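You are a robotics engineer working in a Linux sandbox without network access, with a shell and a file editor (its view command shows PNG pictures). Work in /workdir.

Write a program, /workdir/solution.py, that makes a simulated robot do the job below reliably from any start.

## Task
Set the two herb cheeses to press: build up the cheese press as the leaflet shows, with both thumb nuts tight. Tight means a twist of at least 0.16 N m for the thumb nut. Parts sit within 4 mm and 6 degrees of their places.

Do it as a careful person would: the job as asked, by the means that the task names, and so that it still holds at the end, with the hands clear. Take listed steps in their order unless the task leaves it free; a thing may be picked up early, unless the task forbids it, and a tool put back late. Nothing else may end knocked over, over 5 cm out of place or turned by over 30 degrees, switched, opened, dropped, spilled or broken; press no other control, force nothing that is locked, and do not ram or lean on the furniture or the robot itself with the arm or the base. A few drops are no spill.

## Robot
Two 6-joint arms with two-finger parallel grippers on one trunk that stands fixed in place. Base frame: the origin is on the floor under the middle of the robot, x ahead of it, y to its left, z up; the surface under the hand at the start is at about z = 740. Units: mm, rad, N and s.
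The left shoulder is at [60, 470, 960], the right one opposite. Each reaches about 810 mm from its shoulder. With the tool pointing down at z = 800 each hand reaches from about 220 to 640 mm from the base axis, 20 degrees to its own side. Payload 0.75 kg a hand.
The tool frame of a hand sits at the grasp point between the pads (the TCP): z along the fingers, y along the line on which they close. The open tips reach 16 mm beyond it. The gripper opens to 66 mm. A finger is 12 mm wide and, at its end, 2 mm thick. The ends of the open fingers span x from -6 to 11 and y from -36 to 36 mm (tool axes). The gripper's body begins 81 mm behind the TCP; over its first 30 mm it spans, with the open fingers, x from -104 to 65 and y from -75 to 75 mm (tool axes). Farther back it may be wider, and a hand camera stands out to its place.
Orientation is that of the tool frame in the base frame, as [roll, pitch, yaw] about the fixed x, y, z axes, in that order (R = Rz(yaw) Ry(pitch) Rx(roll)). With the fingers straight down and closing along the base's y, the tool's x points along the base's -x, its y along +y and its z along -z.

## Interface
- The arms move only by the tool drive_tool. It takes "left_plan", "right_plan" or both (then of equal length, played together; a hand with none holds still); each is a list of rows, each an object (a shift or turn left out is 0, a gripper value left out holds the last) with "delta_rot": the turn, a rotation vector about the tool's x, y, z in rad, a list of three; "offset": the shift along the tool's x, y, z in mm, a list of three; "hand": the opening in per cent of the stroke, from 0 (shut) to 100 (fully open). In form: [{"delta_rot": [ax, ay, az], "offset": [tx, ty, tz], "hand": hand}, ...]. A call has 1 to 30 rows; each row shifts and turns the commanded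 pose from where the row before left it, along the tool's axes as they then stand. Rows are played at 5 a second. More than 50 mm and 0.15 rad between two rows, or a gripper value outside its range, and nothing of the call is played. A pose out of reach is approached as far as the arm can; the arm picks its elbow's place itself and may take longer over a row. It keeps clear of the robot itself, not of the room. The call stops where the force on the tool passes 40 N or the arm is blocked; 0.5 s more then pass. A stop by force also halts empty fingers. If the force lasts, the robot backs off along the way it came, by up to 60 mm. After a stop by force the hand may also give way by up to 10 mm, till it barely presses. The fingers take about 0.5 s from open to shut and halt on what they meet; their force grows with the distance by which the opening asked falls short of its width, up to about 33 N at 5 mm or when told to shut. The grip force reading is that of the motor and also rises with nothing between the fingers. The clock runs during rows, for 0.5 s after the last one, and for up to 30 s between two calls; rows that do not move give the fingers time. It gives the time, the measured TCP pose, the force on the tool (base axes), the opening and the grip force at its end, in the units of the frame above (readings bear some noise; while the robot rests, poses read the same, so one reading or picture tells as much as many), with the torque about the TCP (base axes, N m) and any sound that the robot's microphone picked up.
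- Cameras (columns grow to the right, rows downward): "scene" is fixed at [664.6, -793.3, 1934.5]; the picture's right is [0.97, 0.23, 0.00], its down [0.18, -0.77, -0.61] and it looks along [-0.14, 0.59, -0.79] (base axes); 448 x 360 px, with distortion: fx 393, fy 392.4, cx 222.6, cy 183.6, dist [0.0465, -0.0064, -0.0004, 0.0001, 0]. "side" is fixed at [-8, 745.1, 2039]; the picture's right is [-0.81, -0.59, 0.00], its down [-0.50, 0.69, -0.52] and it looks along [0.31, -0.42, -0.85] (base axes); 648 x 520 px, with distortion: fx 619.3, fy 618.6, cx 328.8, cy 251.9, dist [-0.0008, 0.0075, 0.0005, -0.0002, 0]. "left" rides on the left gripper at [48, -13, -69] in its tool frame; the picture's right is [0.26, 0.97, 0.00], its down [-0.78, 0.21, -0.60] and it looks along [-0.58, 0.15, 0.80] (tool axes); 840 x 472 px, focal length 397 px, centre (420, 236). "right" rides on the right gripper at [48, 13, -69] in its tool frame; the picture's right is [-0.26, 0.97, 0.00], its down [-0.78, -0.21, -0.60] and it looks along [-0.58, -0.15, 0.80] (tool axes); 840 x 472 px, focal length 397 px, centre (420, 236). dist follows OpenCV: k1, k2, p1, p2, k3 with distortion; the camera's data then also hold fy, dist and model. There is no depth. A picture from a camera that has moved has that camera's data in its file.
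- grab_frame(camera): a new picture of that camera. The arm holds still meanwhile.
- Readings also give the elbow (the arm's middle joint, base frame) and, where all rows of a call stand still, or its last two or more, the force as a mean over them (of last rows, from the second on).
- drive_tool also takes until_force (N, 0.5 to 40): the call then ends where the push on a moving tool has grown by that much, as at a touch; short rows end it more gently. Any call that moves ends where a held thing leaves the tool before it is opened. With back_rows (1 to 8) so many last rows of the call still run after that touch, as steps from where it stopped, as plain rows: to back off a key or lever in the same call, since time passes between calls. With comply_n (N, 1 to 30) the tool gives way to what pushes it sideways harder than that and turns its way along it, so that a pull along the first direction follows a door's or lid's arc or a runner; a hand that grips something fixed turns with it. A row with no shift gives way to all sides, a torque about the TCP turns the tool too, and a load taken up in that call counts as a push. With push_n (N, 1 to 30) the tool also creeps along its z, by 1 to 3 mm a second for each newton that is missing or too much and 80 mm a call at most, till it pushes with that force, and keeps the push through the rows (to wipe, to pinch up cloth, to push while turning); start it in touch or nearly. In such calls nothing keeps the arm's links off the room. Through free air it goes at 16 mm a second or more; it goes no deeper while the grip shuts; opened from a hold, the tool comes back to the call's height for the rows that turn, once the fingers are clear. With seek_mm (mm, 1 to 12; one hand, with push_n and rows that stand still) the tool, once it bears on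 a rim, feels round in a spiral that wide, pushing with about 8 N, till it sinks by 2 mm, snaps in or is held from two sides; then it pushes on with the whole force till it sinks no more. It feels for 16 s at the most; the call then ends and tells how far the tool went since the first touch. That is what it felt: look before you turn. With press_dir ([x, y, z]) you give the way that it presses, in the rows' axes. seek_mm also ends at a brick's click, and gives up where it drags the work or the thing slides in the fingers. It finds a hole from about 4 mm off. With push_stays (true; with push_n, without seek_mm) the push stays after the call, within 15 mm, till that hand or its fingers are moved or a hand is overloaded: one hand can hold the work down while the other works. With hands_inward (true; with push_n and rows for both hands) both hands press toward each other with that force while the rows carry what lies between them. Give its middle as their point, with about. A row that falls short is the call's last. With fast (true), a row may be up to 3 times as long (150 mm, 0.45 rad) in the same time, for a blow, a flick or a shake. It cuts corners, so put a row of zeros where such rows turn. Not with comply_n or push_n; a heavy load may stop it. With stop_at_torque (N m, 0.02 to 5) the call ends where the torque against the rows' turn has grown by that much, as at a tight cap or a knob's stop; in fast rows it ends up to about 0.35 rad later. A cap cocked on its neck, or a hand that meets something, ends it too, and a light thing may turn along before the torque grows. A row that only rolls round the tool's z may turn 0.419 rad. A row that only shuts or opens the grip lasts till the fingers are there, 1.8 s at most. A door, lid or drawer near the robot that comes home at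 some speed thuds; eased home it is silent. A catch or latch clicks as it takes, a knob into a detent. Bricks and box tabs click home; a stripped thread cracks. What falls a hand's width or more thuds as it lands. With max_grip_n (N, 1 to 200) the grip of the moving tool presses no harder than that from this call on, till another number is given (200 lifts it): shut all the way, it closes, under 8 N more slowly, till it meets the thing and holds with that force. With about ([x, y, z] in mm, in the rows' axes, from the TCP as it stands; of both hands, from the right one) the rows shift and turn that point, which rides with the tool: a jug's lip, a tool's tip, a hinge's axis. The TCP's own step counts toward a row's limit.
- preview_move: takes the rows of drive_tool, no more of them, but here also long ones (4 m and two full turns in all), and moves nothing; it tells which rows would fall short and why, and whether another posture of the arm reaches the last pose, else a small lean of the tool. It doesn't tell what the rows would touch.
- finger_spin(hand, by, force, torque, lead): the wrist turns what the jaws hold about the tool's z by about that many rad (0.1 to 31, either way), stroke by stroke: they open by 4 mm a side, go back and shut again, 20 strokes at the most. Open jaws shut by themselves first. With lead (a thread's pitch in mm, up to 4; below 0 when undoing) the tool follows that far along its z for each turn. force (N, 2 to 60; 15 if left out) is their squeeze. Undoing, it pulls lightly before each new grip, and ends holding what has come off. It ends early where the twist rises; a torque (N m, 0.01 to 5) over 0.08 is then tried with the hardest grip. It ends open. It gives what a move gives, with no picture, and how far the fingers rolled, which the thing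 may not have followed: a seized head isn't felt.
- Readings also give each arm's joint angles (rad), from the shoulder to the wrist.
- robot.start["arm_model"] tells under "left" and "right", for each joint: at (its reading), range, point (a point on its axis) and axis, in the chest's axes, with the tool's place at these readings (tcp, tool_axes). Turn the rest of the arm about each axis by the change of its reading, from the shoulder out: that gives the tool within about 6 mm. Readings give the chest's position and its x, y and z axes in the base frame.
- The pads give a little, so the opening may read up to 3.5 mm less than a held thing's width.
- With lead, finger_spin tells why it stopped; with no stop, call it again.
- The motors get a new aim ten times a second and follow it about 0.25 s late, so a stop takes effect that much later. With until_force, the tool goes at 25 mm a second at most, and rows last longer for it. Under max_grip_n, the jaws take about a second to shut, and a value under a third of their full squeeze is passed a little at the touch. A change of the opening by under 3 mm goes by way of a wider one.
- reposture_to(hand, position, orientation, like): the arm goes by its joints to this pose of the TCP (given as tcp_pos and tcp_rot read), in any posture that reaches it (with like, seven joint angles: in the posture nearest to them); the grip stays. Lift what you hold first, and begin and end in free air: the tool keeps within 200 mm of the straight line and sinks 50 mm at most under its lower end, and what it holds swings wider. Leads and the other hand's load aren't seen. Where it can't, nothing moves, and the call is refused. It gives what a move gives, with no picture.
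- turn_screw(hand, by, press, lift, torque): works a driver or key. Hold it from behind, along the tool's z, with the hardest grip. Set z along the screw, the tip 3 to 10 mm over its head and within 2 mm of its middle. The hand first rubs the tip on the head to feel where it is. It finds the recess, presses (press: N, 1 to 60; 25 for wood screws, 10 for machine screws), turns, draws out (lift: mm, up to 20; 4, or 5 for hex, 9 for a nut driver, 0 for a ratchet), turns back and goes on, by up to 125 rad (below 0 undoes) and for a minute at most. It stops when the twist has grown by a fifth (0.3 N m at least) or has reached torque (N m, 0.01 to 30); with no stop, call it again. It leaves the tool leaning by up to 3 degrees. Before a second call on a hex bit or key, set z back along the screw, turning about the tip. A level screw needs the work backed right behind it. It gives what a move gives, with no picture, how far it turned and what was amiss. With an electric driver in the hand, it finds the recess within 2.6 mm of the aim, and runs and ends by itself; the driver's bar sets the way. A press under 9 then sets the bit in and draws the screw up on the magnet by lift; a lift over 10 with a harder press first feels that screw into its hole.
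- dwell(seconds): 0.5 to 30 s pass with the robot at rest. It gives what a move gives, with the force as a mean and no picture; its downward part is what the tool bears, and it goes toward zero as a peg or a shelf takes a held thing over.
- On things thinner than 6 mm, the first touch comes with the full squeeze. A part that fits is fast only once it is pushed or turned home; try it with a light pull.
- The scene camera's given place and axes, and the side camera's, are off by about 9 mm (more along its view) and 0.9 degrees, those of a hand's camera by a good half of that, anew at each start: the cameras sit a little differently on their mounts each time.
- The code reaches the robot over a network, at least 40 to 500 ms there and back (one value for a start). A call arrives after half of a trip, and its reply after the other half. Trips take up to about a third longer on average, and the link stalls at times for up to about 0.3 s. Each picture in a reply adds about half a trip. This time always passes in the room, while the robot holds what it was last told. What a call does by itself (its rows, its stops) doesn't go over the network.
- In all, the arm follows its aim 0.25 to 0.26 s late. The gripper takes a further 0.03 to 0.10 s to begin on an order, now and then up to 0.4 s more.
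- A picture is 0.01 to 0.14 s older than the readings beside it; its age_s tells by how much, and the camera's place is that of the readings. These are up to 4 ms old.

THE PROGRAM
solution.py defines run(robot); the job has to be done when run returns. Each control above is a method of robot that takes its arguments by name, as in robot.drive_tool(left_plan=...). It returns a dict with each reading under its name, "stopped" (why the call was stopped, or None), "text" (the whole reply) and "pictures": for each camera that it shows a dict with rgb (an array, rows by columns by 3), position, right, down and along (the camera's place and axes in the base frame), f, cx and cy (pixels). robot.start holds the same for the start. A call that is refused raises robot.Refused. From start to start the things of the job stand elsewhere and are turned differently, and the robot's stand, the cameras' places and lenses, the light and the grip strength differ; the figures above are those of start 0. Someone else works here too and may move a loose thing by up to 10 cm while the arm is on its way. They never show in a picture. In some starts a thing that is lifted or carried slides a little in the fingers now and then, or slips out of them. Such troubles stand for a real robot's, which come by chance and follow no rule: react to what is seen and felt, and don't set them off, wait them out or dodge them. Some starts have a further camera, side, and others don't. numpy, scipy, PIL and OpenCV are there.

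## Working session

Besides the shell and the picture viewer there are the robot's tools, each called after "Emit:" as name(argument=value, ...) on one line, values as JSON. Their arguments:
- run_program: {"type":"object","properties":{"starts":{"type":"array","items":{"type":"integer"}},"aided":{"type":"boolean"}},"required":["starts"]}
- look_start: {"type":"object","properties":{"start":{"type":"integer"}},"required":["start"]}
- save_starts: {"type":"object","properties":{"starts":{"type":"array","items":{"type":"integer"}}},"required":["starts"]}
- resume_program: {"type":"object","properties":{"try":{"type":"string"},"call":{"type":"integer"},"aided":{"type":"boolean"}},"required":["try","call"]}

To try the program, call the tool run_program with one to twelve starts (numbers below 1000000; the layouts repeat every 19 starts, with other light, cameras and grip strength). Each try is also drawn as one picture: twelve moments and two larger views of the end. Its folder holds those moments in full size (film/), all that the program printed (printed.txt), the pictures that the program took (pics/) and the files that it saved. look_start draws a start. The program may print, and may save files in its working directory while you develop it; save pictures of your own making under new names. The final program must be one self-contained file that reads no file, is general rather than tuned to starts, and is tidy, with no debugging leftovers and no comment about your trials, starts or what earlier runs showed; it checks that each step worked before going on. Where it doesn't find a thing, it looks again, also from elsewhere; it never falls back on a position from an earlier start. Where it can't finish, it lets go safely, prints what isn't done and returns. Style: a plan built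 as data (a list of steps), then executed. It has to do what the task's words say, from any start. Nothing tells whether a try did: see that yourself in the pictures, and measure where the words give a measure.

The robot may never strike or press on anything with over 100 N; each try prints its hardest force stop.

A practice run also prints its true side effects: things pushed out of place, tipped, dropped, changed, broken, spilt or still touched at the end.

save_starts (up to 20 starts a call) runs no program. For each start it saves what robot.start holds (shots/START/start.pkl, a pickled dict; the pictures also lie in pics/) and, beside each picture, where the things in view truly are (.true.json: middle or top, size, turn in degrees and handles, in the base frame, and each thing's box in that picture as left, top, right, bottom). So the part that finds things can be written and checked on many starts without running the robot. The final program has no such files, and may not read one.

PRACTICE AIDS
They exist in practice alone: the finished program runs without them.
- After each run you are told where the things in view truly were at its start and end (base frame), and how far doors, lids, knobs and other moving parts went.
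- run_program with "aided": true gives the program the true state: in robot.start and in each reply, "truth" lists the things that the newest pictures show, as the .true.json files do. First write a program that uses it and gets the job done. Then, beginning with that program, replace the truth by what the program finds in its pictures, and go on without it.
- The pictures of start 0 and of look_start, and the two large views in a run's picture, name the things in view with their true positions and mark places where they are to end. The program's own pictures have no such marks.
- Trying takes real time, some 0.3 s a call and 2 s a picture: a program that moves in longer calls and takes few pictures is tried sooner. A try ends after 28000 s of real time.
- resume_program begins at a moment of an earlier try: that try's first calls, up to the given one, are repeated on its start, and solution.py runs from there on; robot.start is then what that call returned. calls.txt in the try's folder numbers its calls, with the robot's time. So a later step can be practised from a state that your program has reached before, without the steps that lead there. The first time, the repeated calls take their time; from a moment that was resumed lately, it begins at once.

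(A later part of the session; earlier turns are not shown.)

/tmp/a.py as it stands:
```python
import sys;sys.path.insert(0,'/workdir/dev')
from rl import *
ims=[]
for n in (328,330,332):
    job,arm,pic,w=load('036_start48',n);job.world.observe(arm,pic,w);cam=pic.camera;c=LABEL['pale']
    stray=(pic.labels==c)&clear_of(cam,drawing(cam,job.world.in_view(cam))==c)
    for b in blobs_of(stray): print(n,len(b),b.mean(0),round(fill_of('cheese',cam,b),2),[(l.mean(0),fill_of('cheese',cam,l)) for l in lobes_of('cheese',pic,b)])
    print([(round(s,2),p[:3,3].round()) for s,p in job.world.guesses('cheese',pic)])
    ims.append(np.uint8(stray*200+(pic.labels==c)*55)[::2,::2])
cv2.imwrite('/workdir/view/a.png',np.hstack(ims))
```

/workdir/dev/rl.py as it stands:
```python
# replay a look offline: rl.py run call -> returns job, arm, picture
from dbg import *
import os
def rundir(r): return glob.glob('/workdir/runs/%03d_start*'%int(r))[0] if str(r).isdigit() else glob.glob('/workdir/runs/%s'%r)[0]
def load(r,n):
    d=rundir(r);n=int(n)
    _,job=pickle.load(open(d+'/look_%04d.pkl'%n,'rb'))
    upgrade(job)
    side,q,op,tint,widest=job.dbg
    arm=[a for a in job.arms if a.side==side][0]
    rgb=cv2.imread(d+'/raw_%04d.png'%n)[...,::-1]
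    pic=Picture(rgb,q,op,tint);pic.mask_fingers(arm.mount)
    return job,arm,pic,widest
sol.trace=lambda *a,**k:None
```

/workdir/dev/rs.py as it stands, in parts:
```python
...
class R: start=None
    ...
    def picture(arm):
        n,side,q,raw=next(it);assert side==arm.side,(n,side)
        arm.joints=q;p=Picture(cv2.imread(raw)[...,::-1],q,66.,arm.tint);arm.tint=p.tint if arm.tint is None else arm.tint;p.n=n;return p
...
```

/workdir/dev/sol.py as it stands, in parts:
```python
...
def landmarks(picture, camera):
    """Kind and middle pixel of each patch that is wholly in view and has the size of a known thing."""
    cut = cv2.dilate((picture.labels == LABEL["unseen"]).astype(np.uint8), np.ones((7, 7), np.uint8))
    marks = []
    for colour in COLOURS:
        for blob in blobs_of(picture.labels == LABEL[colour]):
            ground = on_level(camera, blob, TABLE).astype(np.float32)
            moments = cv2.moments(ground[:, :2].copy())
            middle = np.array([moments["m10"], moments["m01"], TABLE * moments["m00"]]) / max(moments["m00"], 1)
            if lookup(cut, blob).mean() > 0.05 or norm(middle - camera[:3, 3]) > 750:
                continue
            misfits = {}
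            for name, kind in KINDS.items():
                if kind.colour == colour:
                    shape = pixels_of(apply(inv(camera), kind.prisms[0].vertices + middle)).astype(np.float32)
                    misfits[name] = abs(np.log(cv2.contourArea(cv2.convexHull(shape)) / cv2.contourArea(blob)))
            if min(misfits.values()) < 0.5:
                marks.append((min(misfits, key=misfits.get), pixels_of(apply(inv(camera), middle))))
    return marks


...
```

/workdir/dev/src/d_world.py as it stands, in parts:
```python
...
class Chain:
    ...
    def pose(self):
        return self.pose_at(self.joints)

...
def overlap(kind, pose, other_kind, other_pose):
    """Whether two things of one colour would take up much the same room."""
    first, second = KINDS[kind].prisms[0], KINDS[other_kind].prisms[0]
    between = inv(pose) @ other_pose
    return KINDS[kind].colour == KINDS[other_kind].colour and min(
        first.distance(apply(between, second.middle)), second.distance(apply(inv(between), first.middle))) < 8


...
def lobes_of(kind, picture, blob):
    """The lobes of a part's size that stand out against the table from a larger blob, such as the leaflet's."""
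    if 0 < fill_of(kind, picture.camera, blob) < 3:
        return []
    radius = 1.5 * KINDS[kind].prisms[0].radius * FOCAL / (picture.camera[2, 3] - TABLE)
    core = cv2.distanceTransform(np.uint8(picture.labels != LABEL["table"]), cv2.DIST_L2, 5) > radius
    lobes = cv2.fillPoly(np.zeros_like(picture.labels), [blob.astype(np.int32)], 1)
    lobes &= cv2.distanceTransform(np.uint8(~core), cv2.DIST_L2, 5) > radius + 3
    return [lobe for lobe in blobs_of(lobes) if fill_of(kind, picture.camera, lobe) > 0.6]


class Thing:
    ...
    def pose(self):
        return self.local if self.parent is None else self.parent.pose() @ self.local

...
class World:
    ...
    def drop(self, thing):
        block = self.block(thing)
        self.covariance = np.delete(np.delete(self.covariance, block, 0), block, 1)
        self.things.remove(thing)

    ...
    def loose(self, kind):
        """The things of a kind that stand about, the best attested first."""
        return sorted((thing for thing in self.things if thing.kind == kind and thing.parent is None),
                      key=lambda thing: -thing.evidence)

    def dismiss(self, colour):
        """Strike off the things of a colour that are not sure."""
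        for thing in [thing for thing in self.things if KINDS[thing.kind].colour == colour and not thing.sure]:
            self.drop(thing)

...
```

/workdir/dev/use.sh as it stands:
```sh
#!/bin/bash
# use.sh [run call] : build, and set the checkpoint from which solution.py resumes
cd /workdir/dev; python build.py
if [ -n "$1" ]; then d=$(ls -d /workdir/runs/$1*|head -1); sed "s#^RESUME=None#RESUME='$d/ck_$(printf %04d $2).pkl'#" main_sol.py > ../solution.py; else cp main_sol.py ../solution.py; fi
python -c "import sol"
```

```bash
cd /workdir/dev; cat > /tmp/e.py <<'E'
import sys
sys.path.insert(0,'/workdir/dev'); from edit import *
sub('d_world',("""cv2.distanceTransform(np.uint8(picture.labels != LABEL["table"]), cv2.DIST_L2, 5) > radius""","""cv2.distanceTransform(cv2.medianBlur(np.uint8(picture.labels != LABEL["table"]), 15), cv2.DIST_L2, 5) > radius"""))
sub('g_job',("""        for name, kind in KINDS.items():
            for thing in self.world.loose(name)[:kind.count]:
                thing.sure = True
        return True
""","""        self.world.take_stock()
        return True
"""))
sub('d_world',("""    def dismiss(self, colour):""","""    def take_stock(self):
        \"\"\"Accept the best attested things, as many as there are of each kind, and strike off what lies within them.\"\"\"
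        accepted = []
        for thing in sorted(self.things, key=lambda thing: (not thing.pinned, -thing.evidence)):
            if any(overlap(thing.kind, thing.pose(), other.kind, other.pose()) for other in accepted):
                self.drop(thing)
            elif sum(other.kind == thing.kind for other in accepted) < KINDS[thing.kind].count:
                thing.sure = True
                accepted.append(thing)

    def dismiss(self, colour):"""))
E
python /tmp/e.py; ./use.sh; python /tmp/a.py;  OMP_NUM_THREADS=1 python t54.py -n 036_start48:332:cheese 036_start48:429:cheese 036_start48:303:cheese &  OMP_NUM_THREADS=1 python rs.py 036_start41 036_start42  > /tmp/p1.txt; wait; cat /tmp/p1.txt
```

```text
328 1495 [357.59 190.  ] 14.66 [(array([418.86, 130.85], dtype=float32), np.float64(1.3957967470597508))]
[(np.float64(0.98), array([ 715., -126.,  740.])), (np.float64(0.98), array([ 735., -120.,  765.])), (np.float64(0.93), array([ 700., -130.,  758.])), (np.float64(0.88), array([ 708., -149.,  784.]))]
330 198 [569.18 263.9 ] 0.0 []
330 92 [645.83 133.99] 0.34 []
330 1077 [751.6  112.57] 10.04 [(array([747.22,  93.31], dtype=float32), np.float64(3.2798903056070396))]
330 25 [744.12  39.68] 0.01 []
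330 1283 [261.42 112.13] 15.25 [(array([440.4 , 203.91], dtype=float32), np.float64(1.0076526664538807)), (array([416.84, 123.  ], dtype=float32), np.float64(2.1830285384575467))]
[(np.float64(0.62), array([515.,  51., 740.])), (np.float64(0.6), array([476.,  85., 765.])), (np.float64(0.56), array([518.,  20., 758.])), (np.float64(0.66), array([542.,   4., 783.])), (np.float64(0.65), array([811.,  32., 766.])), (np.float64(0.53), array([851.,  38., 758.])), (np.float64(0.67), array([782., -58., 784.])), (np.float64(0.97), array([ 715., -123.,  740.])), (np.float64(0.96), array([ 702., -147.,  766.])), (np.float64(0.82), array([ 702., -146.,  758.])), (np.float64(0.83), array([ 679., -138.,  784.]))]
332 1190 [339.67 180.86] 17.04 [(array([129.26, 187.02], dtype=float32), np.float64(0.966234533702371)), (array([544.93, 172.22], dtype=float32), np.float64(1.226335747573951)), (array([419.24, 130.73], dtype=float32), np.float64(1.2509485500485495))]
[(np.float64(0.66), array([ 843., -330.,  765.])), (np.float64(0.54), array([ 791., -338.,  758.])), (np.float64(0.58), array([ 802., -310.,  784.])), (np.float64(0.54), array([808.,  34., 766.])), (np.float64(0.51), array([743., -20., 784.])), (np.float64(0.94), array([ 716., -126.,  740.])), (np.float64(0.87), array([ 705., -103.,  766.])), (np.float64(0.81), array([ 696., -131.,  758.])), (np.float64(0.86), array([ 678., -111.,  784.]))]
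036_start48 332 cheese -> ('[714.55 -125.38 763.41]', '[0.00 0.00 1.00]', '(3.00 0.82 0.98 0.75 87.80)') truth [((715, -128, 763), 0), ((462, -188, 763), 0)] 8s
036_start48 429 cheese -> ('[714.44 -125.59 763.33]', '[0.00 0.00 1.00]', '(3.00 0.82 0.99 0.75 89.60)') truth [((715, -128, 763), 0), ((462, -188, 763), 0)] 8s
036_start48 303 cheese -> None truth [((715, -128, 763), 0), ((462, -188, 763), 0)] 16s
036_start41 n 16 rms 0.9 base [array([ 0.3, -0.5])] worst [('mould', 1.7), ('follower', 1.5), ('nut', 1.4)] extra [('slate', [453.0, -371.0, 744.0], np.float64(8.8)), ('spring', [552.0, 58.0, 758.0], np.float64(4.6))] [ 0.68  0.98  1.    1.   74.8 ]
036_start42 n 16 rms 1.4 base [array([ 0.5, -0.1])] worst [('tray', 4.9), ('washer', 1.3), ('cheese', 1.1)] extra [('slate', [452.0, -291.0, 744.0], np.float64(10.5)), ('spring', [548.0, 146.0, 758.0], np.float64(2.8))] [ 0.8   0.91  1.    1.   76.  ]
```

```bash
cd /workdir/dev; sed -n 1,84p src/b_shapes.py; cat src/a_geometry.py
```

```text
# ---------------------------------------------------------------------------- shapes

def oblong(length, width, radius, centre=(0, 0)):
    """Points around a rectangle with round corners, anticlockwise."""
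    count = int(np.clip(radius, 4, 16))
    arcs = []
    for quarter, signs in enumerate([(1, 1), (-1, 1), (-1, -1), (1, -1)]):
        angles = (quarter + (np.arange(count) + 0.5) / count) * np.pi / 2
        middle = np.multiply(signs, (length / 2 - radius, width / 2 - radius)) + centre
        arcs.append(middle + radius * np.c_[np.cos(angles), np.sin(angles)])
    points = []
    for arc, following in zip(arcs, arcs[1:] + arcs[:1]):
        side = np.linspace(arc[-1], following[0], 2 + int(norm(following[0] - arc[-1]) / 4))
        points += [arc, side[1:-1]]
    return np.pad(np.vstack(points), ((0, 0), (0, 1)))


def circle(radius, centre=(0, 0), lobe=0.0):
    """Points around a circle, or around a knob with eight lobes of that height."""
    angles = np.linspace(0, 2 * np.pi, 64 if radius > 7 else 32, endpoint=False)
    radii = radius + lobe * np.cos(8 * angles)
    return np.c_[centre[0] + radii * np.cos(angles), centre[1] + radii * np.sin(angles), 0 * angles]


def normals_of(rim):
    ahead = unit(np.roll(rim, -1, 0) - rim)
    return cross(unit(ahead + np.roll(ahead, 1, 0)), UP)


# Roles of edges: a bore is darker than its rim, a lit face is brighter than its surround, and a backed
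# edge has its own colour behind it.
FAINT, BORE, LIT, BACKED, OUTER = range(5)


class Prism:
    """A body with upright sides. Bores show as rims in its top; a floor makes the bore a cavity."""
    SIDES = np.vstack([circle(1.0)[::2], UP, -UP])

    def __init__(self, rim, low, high, bevel=0.5, bores=(), floor=None, role=None):
        self.rim, self.low, self.high, self.bevel, self.role = rim, low, high, bevel, role
        self.normals = normals_of(rim)
        self.convex_normals = normals_of(cv2.blur(np.tile(rim, (3, 1)), (1, 9))[len(rim):2 * len(rim)])
        self.bores = [(bore + UP * high, normals_of(bore)) for bore in bores]
        self.cavity = None if floor is None else Prism(bores[0], floor, high + 1)
        self.vertices = np.vstack([rim + UP * low, rim + UP * high])
        self.extent = (self.vertices @ self.SIDES.T).max(0)
        self.middle = self.vertices.mean(0)
        self.radius = norm(self.vertices - self.middle, axis=1).max()

    def distance(self, points):
        """How far the points lie outside of the body, at least."""
        return (points @ self.SIDES.T - self.extent).max(-1)

    def edges(self, eye):
        """Points of the outline seen from the eye, their outward normals, and which are not bores."""
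        facing = ((eye - self.rim) * self.convex_normals).sum(1) > 0
        core, along = self.rim - self.bevel * self.normals, cross(UP, self.normals)
        low, high = self.low + self.bevel, self.high - self.bevel
        pieces = []
        for height, sign, in_view in ((low, -1, eye[2] < low), (high, 1, eye[2] > high)):
            shown = facing != in_view
            pieces.append((core[shown] + UP * height, along[shown], self.normals[shown] + sign * UP))
        heights = np.arange(low + 1, high, 2.0)[:, None] * UP
        for i in np.flatnonzero(facing != np.roll(facing, 1)):
            pieces.append((core[i] + heights, UP + 0 * heights, self.normals[i] + 0 * heights))
        outer = sum(len(piece[0]) for piece in pieces)
        if eye[2] > self.high + 10:
            pieces += [(bore, cross(UP, normals), normals) for bore, normals in self.bores]
        points, along, outward = (np.vstack(column) for column in zip(*pieces))
        normals = unit(cross(along, points - eye))
        normals *= np.where((normals * outward).sum(1) < 0, -1, 1)[:, None]
        points[:outer] += self.bevel * normals[:outer]
        return points, normals, np.arange(len(points)) < outer

    def hides(self, eye, points):
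        rays = points - eye
        hidden = norm(cross(unit(rays), self.middle - eye), axis=1) < self.radius
        if hidden.any():
            rays = rays[hidden]
            slopes = rays @ self.SIDES.T + 1e-9
            meets = (self.extent - 0.3 - self.SIDES @ eye) / slopes
            enter = np.where(slopes < 0, meets, 0).max(1)
            blocked = enter < np.where(slopes > 0, meets, 1).min(1).clip(max=1)
"""Build up the cheese press with two arms and their hand cameras.

The parts are found by fitting their outlines to the pictures. The same fit calibrates the
arms, so that a part in the fingers can be lined up with its place. PLAN lists the steps.
Lengths are in mm and angles in rad; a pose is a 4 x 4 matrix.
"""
import functools
import itertools
from collections import namedtuple

import cv2
import numpy as np
from numpy.linalg import inv, norm
from scipy.linalg import block_diag
from scipy.spatial import ConvexHull
from scipy.spatial.transform import Rotation

TABLE = 740.0
WORK_AREA = np.array([[195.0, -780.0], [860.0, 780.0]])
DEG = np.pi / 180
UP = np.array([0.0, 0.0, 1.0])


class Setback(Exception):
    """A step did not come out as it should."""


# ---------------------------------------------------------------------------- geometry

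def frame(shift=(0, 0, 0), turn=(0, 0, 0)):
    pose = np.eye(4)
    pose[:3, :3] = cv2.Rodrigues(np.array(turn, float))[0]
    pose[:3, 3] = shift
    return pose


def rise(height):
    return frame((0, 0, height))


def spin(angle):
    return frame(turn=(0, 0, angle))


def turn_of(pose):
    return Rotation.from_matrix(pose[:3, :3]).as_rotvec()


def apply(pose, points):
    """Points moved by a pose, or by each of several poses."""
    return np.asarray(points) @ pose[..., :3, :3].swapaxes(-1, -2) + (pose[:3, 3] if pose.ndim == 2 else pose[:, None, :3, 3])


def about(point, turn):
    """The motion that turns space about a point."""
    return frame(point, turn) @ frame(-np.asarray(point))


def nudged(pose, step):
    """The pose shifted by step[:3] and turned about its own origin by step[3:], in outer axes."""
    return frame(step[:3]) @ about(pose[:3, 3], step[3:]) @ pose


def unit(vectors):
    return vectors / np.maximum(norm(vectors, axis=-1, keepdims=True), 1e-9)


def cross(a, b):
    product = np.empty(np.broadcast_shapes(a.shape, b.shape))
    for i, j, k in ((0, 1, 2), (1, 2, 0), (2, 0, 1)):
        product[..., i] = a[..., j] * b[..., k] - a[..., k] * b[..., j]
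    return product


def tilt_of(pose):
    return float(np.arccos(np.clip(pose[2, 2], -1, 1)))


def bearing(vector):
    return float(np.arctan2(vector[1], vector[0]))


def corners(xs, ys, zs):
    return np.array(list(itertools.product(xs, ys, zs)), float)
```

```bash
cd /workdir/dev; ls; wc -l src/*; cat use.sh build.py main_sol.py
```

```text
__pycache__
a.out
b.out
ba.pkl
ba.py
build.py
cal.py
col.pkl
dbg.py
e1.py
e2.py
e3.py
e4.py
e5.py
e6.py
e7.py
edit.py
evo.py
fing.pkl
jump.py
kin0.py
lab.py
lib0.py
lib1.py
loc.py
lw.sh
main_sol.py
mon.sh
ortho.py
ov.py
res.py
res2.py
rl.py
rs.py
sheet.py
sol.py
sol_old.py
src
src_bak1
src_bak2
src_bak3
src_bak4
src_bak5
src_bak6
src_bak7
t1.py
t10.py
t11.py
t12.py
t13.py
t14.py
t15.py
t16.out
t16.py
t16a.out
t16b.out
t17.py
t18.py
t19.py
t2.py
t20.py
t21.py
t22.py
t3.py
t30.py
t31.py
t4.py
t40.py
t41.py
t42.py
t43.py
t5.py
t50.py
t51.py
t52.py
t53.py
t54.py
t6.py
t60.py
t61.py
t62.py
t63.py
t64.py
t7.py
t8.py
t9.py
tj.py
top.py
use.sh
vis0.py
wrap.py
zoom.py
zz.py
    85 src/a_geometry.py
   149 src/b_shapes.py
   288 src/c_vision.py
   614 src/d_world.py
   338 src/e_planning.py
   197 src/f_arm.py
   626 src/g_job.py
  2297 total
#!/bin/bash
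# use.sh [run call] : build, and set the checkpoint from which solution.py resumes
cd /workdir/dev; python build.py
if [ -n "$1" ]; then d=$(ls -d /workdir/runs/$1*|head -1); sed "s#^RESUME=None#RESUME='$d/ck_$(printf %04d $2).pkl'#" main_sol.py > ../solution.py; else cp main_sol.py ../solution.py; fi
python -c "import sol"
import glob,re,sys
src=''.join(open(f).read() for f in sorted(glob.glob('/workdir/dev/src/*.py')))
open('/workdir/dev/sol.py','w').write(src)
import sys
sys.path.insert(0,'/workdir/dev')
import wrap,sol,traceback
RESUME=None
def run(robot):
    P=wrap.setup(robot,RESUME)
    #EXTRA
    try: sol.run(P)
    except BaseException:
        traceback.print_exc(file=sys.stdout);wrap.dump(wrap.JOB,'fail.pkl')
```

```bash
cd /workdir/dev; cat src/a_geometry.py src/b_shapes.py
```

```text
"""Build up the cheese press with two arms and their hand cameras.

The parts are found by fitting their outlines to the pictures. The same fit calibrates the
arms, so that a part in the fingers can be lined up with its place. PLAN lists the steps.
Lengths are in mm and angles in rad; a pose is a 4 x 4 matrix.
"""
import functools
import itertools
from collections import namedtuple

import cv2
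import numpy as np
from numpy.linalg import inv, norm
from scipy.linalg import block_diag
from scipy.spatial import ConvexHull
from scipy.spatial.transform import Rotation

TABLE = 740.0
WORK_AREA = np.array([[195.0, -780.0], [860.0, 780.0]])
DEG = np.pi / 180
UP = np.array([0.0, 0.0, 1.0])


class Setback(Exception):
    """A step did not come out as it should."""


# ---------------------------------------------------------------------------- geometry

def frame(shift=(0, 0, 0), turn=(0, 0, 0)):
    pose = np.eye(4)
    pose[:3, :3] = cv2.Rodrigues(np.array(turn, float))[0]
    pose[:3, 3] = shift
    return pose


def rise(height):
    return frame((0, 0, height))


def spin(angle):
    return frame(turn=(0, 0, angle))


def turn_of(pose):
    return Rotation.from_matrix(pose[:3, :3]).as_rotvec()


def apply(pose, points):
    """Points moved by a pose, or by each of several poses."""
    return np.asarray(points) @ pose[..., :3, :3].swapaxes(-1, -2) + (pose[:3, 3] if pose.ndim == 2 else pose[:, None, :3, 3])


def about(point, turn):
    """The motion that turns space about a point."""
    return frame(point, turn) @ frame(-np.asarray(point))


def nudged(pose, step):
    """The pose shifted by step[:3] and turned about its own origin by step[3:], in outer axes."""
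    return frame(step[:3]) @ about(pose[:3, 3], step[3:]) @ pose


def unit(vectors):
    return vectors / np.maximum(norm(vectors, axis=-1, keepdims=True), 1e-9)


def cross(a, b):
    product = np.empty(np.broadcast_shapes(a.shape, b.shape))
    for i, j, k in ((0, 1, 2), (1, 2, 0), (2, 0, 1)):
        product[..., i] = a[..., j] * b[..., k] - a[..., k] * b[..., j]
    return product


def tilt_of(pose):
    return float(np.arccos(np.clip(pose[2, 2], -1, 1)))


def bearing(vector):
    return float(np.arctan2(vector[1], vector[0]))


def corners(xs, ys, zs):
    return np.array(list(itertools.product(xs, ys, zs)), float)


# ---------------------------------------------------------------------------- shapes

def oblong(length, width, radius, centre=(0, 0)):
    """Points around a rectangle with round corners, anticlockwise."""
    count = int(np.clip(radius, 4, 16))
    arcs = []
    for quarter, signs in enumerate([(1, 1), (-1, 1), (-1, -1), (1, -1)]):
        angles = (quarter + (np.arange(count) + 0.5) / count) * np.pi / 2
        middle = np.multiply(signs, (length / 2 - radius, width / 2 - radius)) + centre
        arcs.append(middle + radius * np.c_[np.cos(angles), np.sin(angles)])
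    points = []
    for arc, following in zip(arcs, arcs[1:] + arcs[:1]):
        side = np.linspace(arc[-1], following[0], 2 + int(norm(following[0] - arc[-1]) / 4))
        points += [arc, side[1:-1]]
    return np.pad(np.vstack(points), ((0, 0), (0, 1)))


def circle(radius, centre=(0, 0), lobe=0.0):
    """Points around a circle, or around a knob with eight lobes of that height."""
    angles = np.linspace(0, 2 * np.pi, 64 if radius > 7 else 32, endpoint=False)
    radii = radius + lobe * np.cos(8 * angles)
    return np.c_[centre[0] + radii * np.cos(angles), centre[1] + radii * np.sin(angles), 0 * angles]


def normals_of(rim):
    ahead = unit(np.roll(rim, -1, 0) - rim)
    return cross(unit(ahead + np.roll(ahead, 1, 0)), UP)


# Roles of edges: a bore is darker than its rim, a lit face is brighter than its surround, and a backed
# edge has its own colour behind it.
FAINT, BORE, LIT, BACKED, OUTER = range(5)


class Prism:
    """A body with upright sides. Bores show as rims in its top; a floor makes the bore a cavity."""
    SIDES = np.vstack([circle(1.0)[::2], UP, -UP])

    def __init__(self, rim, low, high, bevel=0.5, bores=(), floor=None, role=None):
        self.rim, self.low, self.high, self.bevel, self.role = rim, low, high, bevel, role
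        self.normals = normals_of(rim)
        self.convex_normals = normals_of(cv2.blur(np.tile(rim, (3, 1)), (1, 9))[len(rim):2 * len(rim)])
        self.bores = [(bore + UP * high, normals_of(bore)) for bore in bores]
        self.cavity = None if floor is None else Prism(bores[0], floor, high + 1)
        self.vertices = np.vstack([rim + UP * low, rim + UP * high])
        self.extent = (self.vertices @ self.SIDES.T).max(0)
        self.middle = self.vertices.mean(0)
        self.radius = norm(self.vertices - self.middle, axis=1).max()

    def distance(self, points):
        """How far the points lie outside of the body, at least."""
        return (points @ self.SIDES.T - self.extent).max(-1)

    def edges(self, eye):
        """Points of the outline seen from the eye, their outward normals, and which are not bores."""
        facing = ((eye - self.rim) * self.convex_normals).sum(1) > 0
        core, along = self.rim - self.bevel * self.normals, cross(UP, self.normals)
        low, high = self.low + self.bevel, self.high - self.bevel
        pieces = []
        for height, sign, in_view in ((low, -1, eye[2] < low), (high, 1, eye[2] > high)):
            shown = facing != in_view
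            pieces.append((core[shown] + UP * height, along[shown], self.normals[shown] + sign * UP))
        heights = np.arange(low + 1, high, 2.0)[:, None] * UP
        for i in np.flatnonzero(facing != np.roll(facing, 1)):
            pieces.append((core[i] + heights, UP + 0 * heights, self.normals[i] + 0 * heights))
        outer = sum(len(piece[0]) for piece in pieces)
        if eye[2] > self.high + 10:
            pieces += [(bore, cross(UP, normals), normals) for bore, normals in self.bores]
        points, along, outward = (np.vstack(column) for column in zip(*pieces))
        normals = unit(cross(along, points - eye))
        normals *= np.where((normals * outward).sum(1) < 0, -1, 1)[:, None]
        points[:outer] += self.bevel * normals[:outer]
        return points, normals, np.arange(len(points)) < outer

    def hides(self, eye, points):
        rays = points - eye
        hidden = norm(cross(unit(rays), self.middle - eye), axis=1) < self.radius
        if hidden.any():
            rays = rays[hidden]
            slopes = rays @ self.SIDES.T + 1e-9
            meets = (self.extent - 0.3 - self.SIDES @ eye) / slopes
            enter = np.where(slopes < 0, meets, 0).max(1)
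            blocked = enter < np.where(slopes > 0, meets, 1).min(1).clip(max=1)
            if self.cavity:
                blocked &= np.maximum(self.cavity.distance(eye + rays * enter[:, None]),
                                      self.cavity.distance(eye + rays)) > 0.5
            hidden[hidden] = blocked
        return hidden


ROD_X, ROD_TOP = 105.0, 181.0
RING_X = 43.0
SIDES_OF_PRESS = (-1, 1)

# Each kind has its origin under its middle. `turns` is the order of its symmetry, 0 if round.
Kind = namedtuple("Kind", "count colour turns prisms")
KINDS = {
    "base": Kind(1, "pale", 2, [Prism(oblong(250, 120, 12), 9.8, 13, 1.6)] + [
        Prism(circle(4, (side * ROD_X, 0)), 18, ROD_TOP, 1.8, role=FAINT) for side in SIDES_OF_PRESS]),
    "tray": Kind(1, "pale", 2, [Prism(oblong(170, 90, 8), 0, 22, 1.2, [oblong(164, 84, 5)], floor=4)]),
    "grid": Kind(1, "blue", 2, [Prism(oblong(160, 80, 10), 0, 4.5, 0.8), Prism(oblong(8, 30, 2), 4, 34, 1.2)] + [
        Prism(circle(35, (side * RING_X, 0)), 4, 11, role=FAINT) for side in SIDES_OF_PRESS]),
    "mould": Kind(2, "pale", 0, [Prism(circle(30), 0, 60, 0.2, [circle(27)], floor=3)]),
    "cheese": Kind(2, "pale", 0, [Prism(circle(25.5), 0, 46, 4)]),
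    "follower": Kind(2, "tan", 0, [Prism(circle(26), 0, 12, 1.5), Prism(circle(13), 12, 40, 1.5)]),
    "bar": Kind(1, "tan", 2, [
        Prism(oblong(244, 32, 1), 0, 16, 0.8, [circle(5, (side * ROD_X, 0)) for side in SIDES_OF_PRESS])]),
    "spring": Kind(2, "blue", 0, [Prism(circle(8.7), 0, 36, 1.5)]),
    "washer": Kind(2, "tan", 0, [Prism(circle(12), 0, 6, 0.5, [circle(5)])]),
    "nut": Kind(2, "red", 0, [Prism(circle(15.2, lobe=0.75), 6, 18, 0.3, [circle(4.1)]), Prism(circle(11), 0, 6, 0.3)]),
    "slate": Kind(1, "dark", 2, [Prism(oblong(160, 75, 10), 0, 8, 0.8)]),
}
SUNK_CHEESE = [Prism(circle(22.3), 44, 46, 0.3, role=LIT)]  # in its mould, only the flat of its top is lit
FINISHED_PRESS = [Prism(oblong(244, 32, 1), 0, 128)] + [
    Prism(circle(16, (side * ROD_X, 0)), 0, 196) for side in SIDES_OF_PRESS]

# The angles in degrees by which a round part may come to rest tipped over, and the parts with like ends.
FALLS = {"mould": (90, 180), "cheese": (90,), "follower": (115,), "spring": (90,), "nut": (90, 180)}
REVERSIBLE = ("cheese", "spring")


def at_rest(kind, fall=0):
    """The pose of a part that lies on the table, tipped by an angle, with its middle over the origin."""
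    prisms, turn = KINDS[kind].prisms, frame(turn=(0, fall * DEG, 0))
    lowest = min(apply(turn, prism.vertices)[:, 2].min() for prism in prisms) if fall else 0
    return frame((*-apply(turn, prisms[0].middle)[:2], TABLE - lowest)) @ turn


def settled(kind, pose):
    """The pose in which a part comes to rest when it is let go just above the table."""
    fall = min((0, *FALLS.get(kind, ())), key=lambda fall: abs(fall * DEG - tilt_of(pose)))
    middle = apply(pose, KINDS[kind].prisms[0].middle)
    return frame(middle * (1, 1, 0), UP * bearing(pose[:2, 2 if fall % 180 else 0])) @ at_rest(kind, fall)


def tipped(pose):
    return tilt_of(pose) > 45 * DEG


def finger_pieces(opening):
    """The two fingers as convex sets of points in the tool frame."""
    tip = corners((-2, 7.8), (0, 2.2), (16.5,))
    waist = corners((-13.2, 14.2), (3, 15.7), (-15,))
    root = corners((-24, 20), (5, 28), (-45,))
    hub = np.vstack([corners((10, 16), (3, 30), (-28,)), corners((10, 22), (3, 55), (-40, -58))])
    pieces = [np.vstack([tip, waist]), np.vstack([waist, root]), hub]
    return [(piece + (0, opening / 2, 0)) * (1, sign, 1) for sign in (1, -1) for piece in pieces]
```

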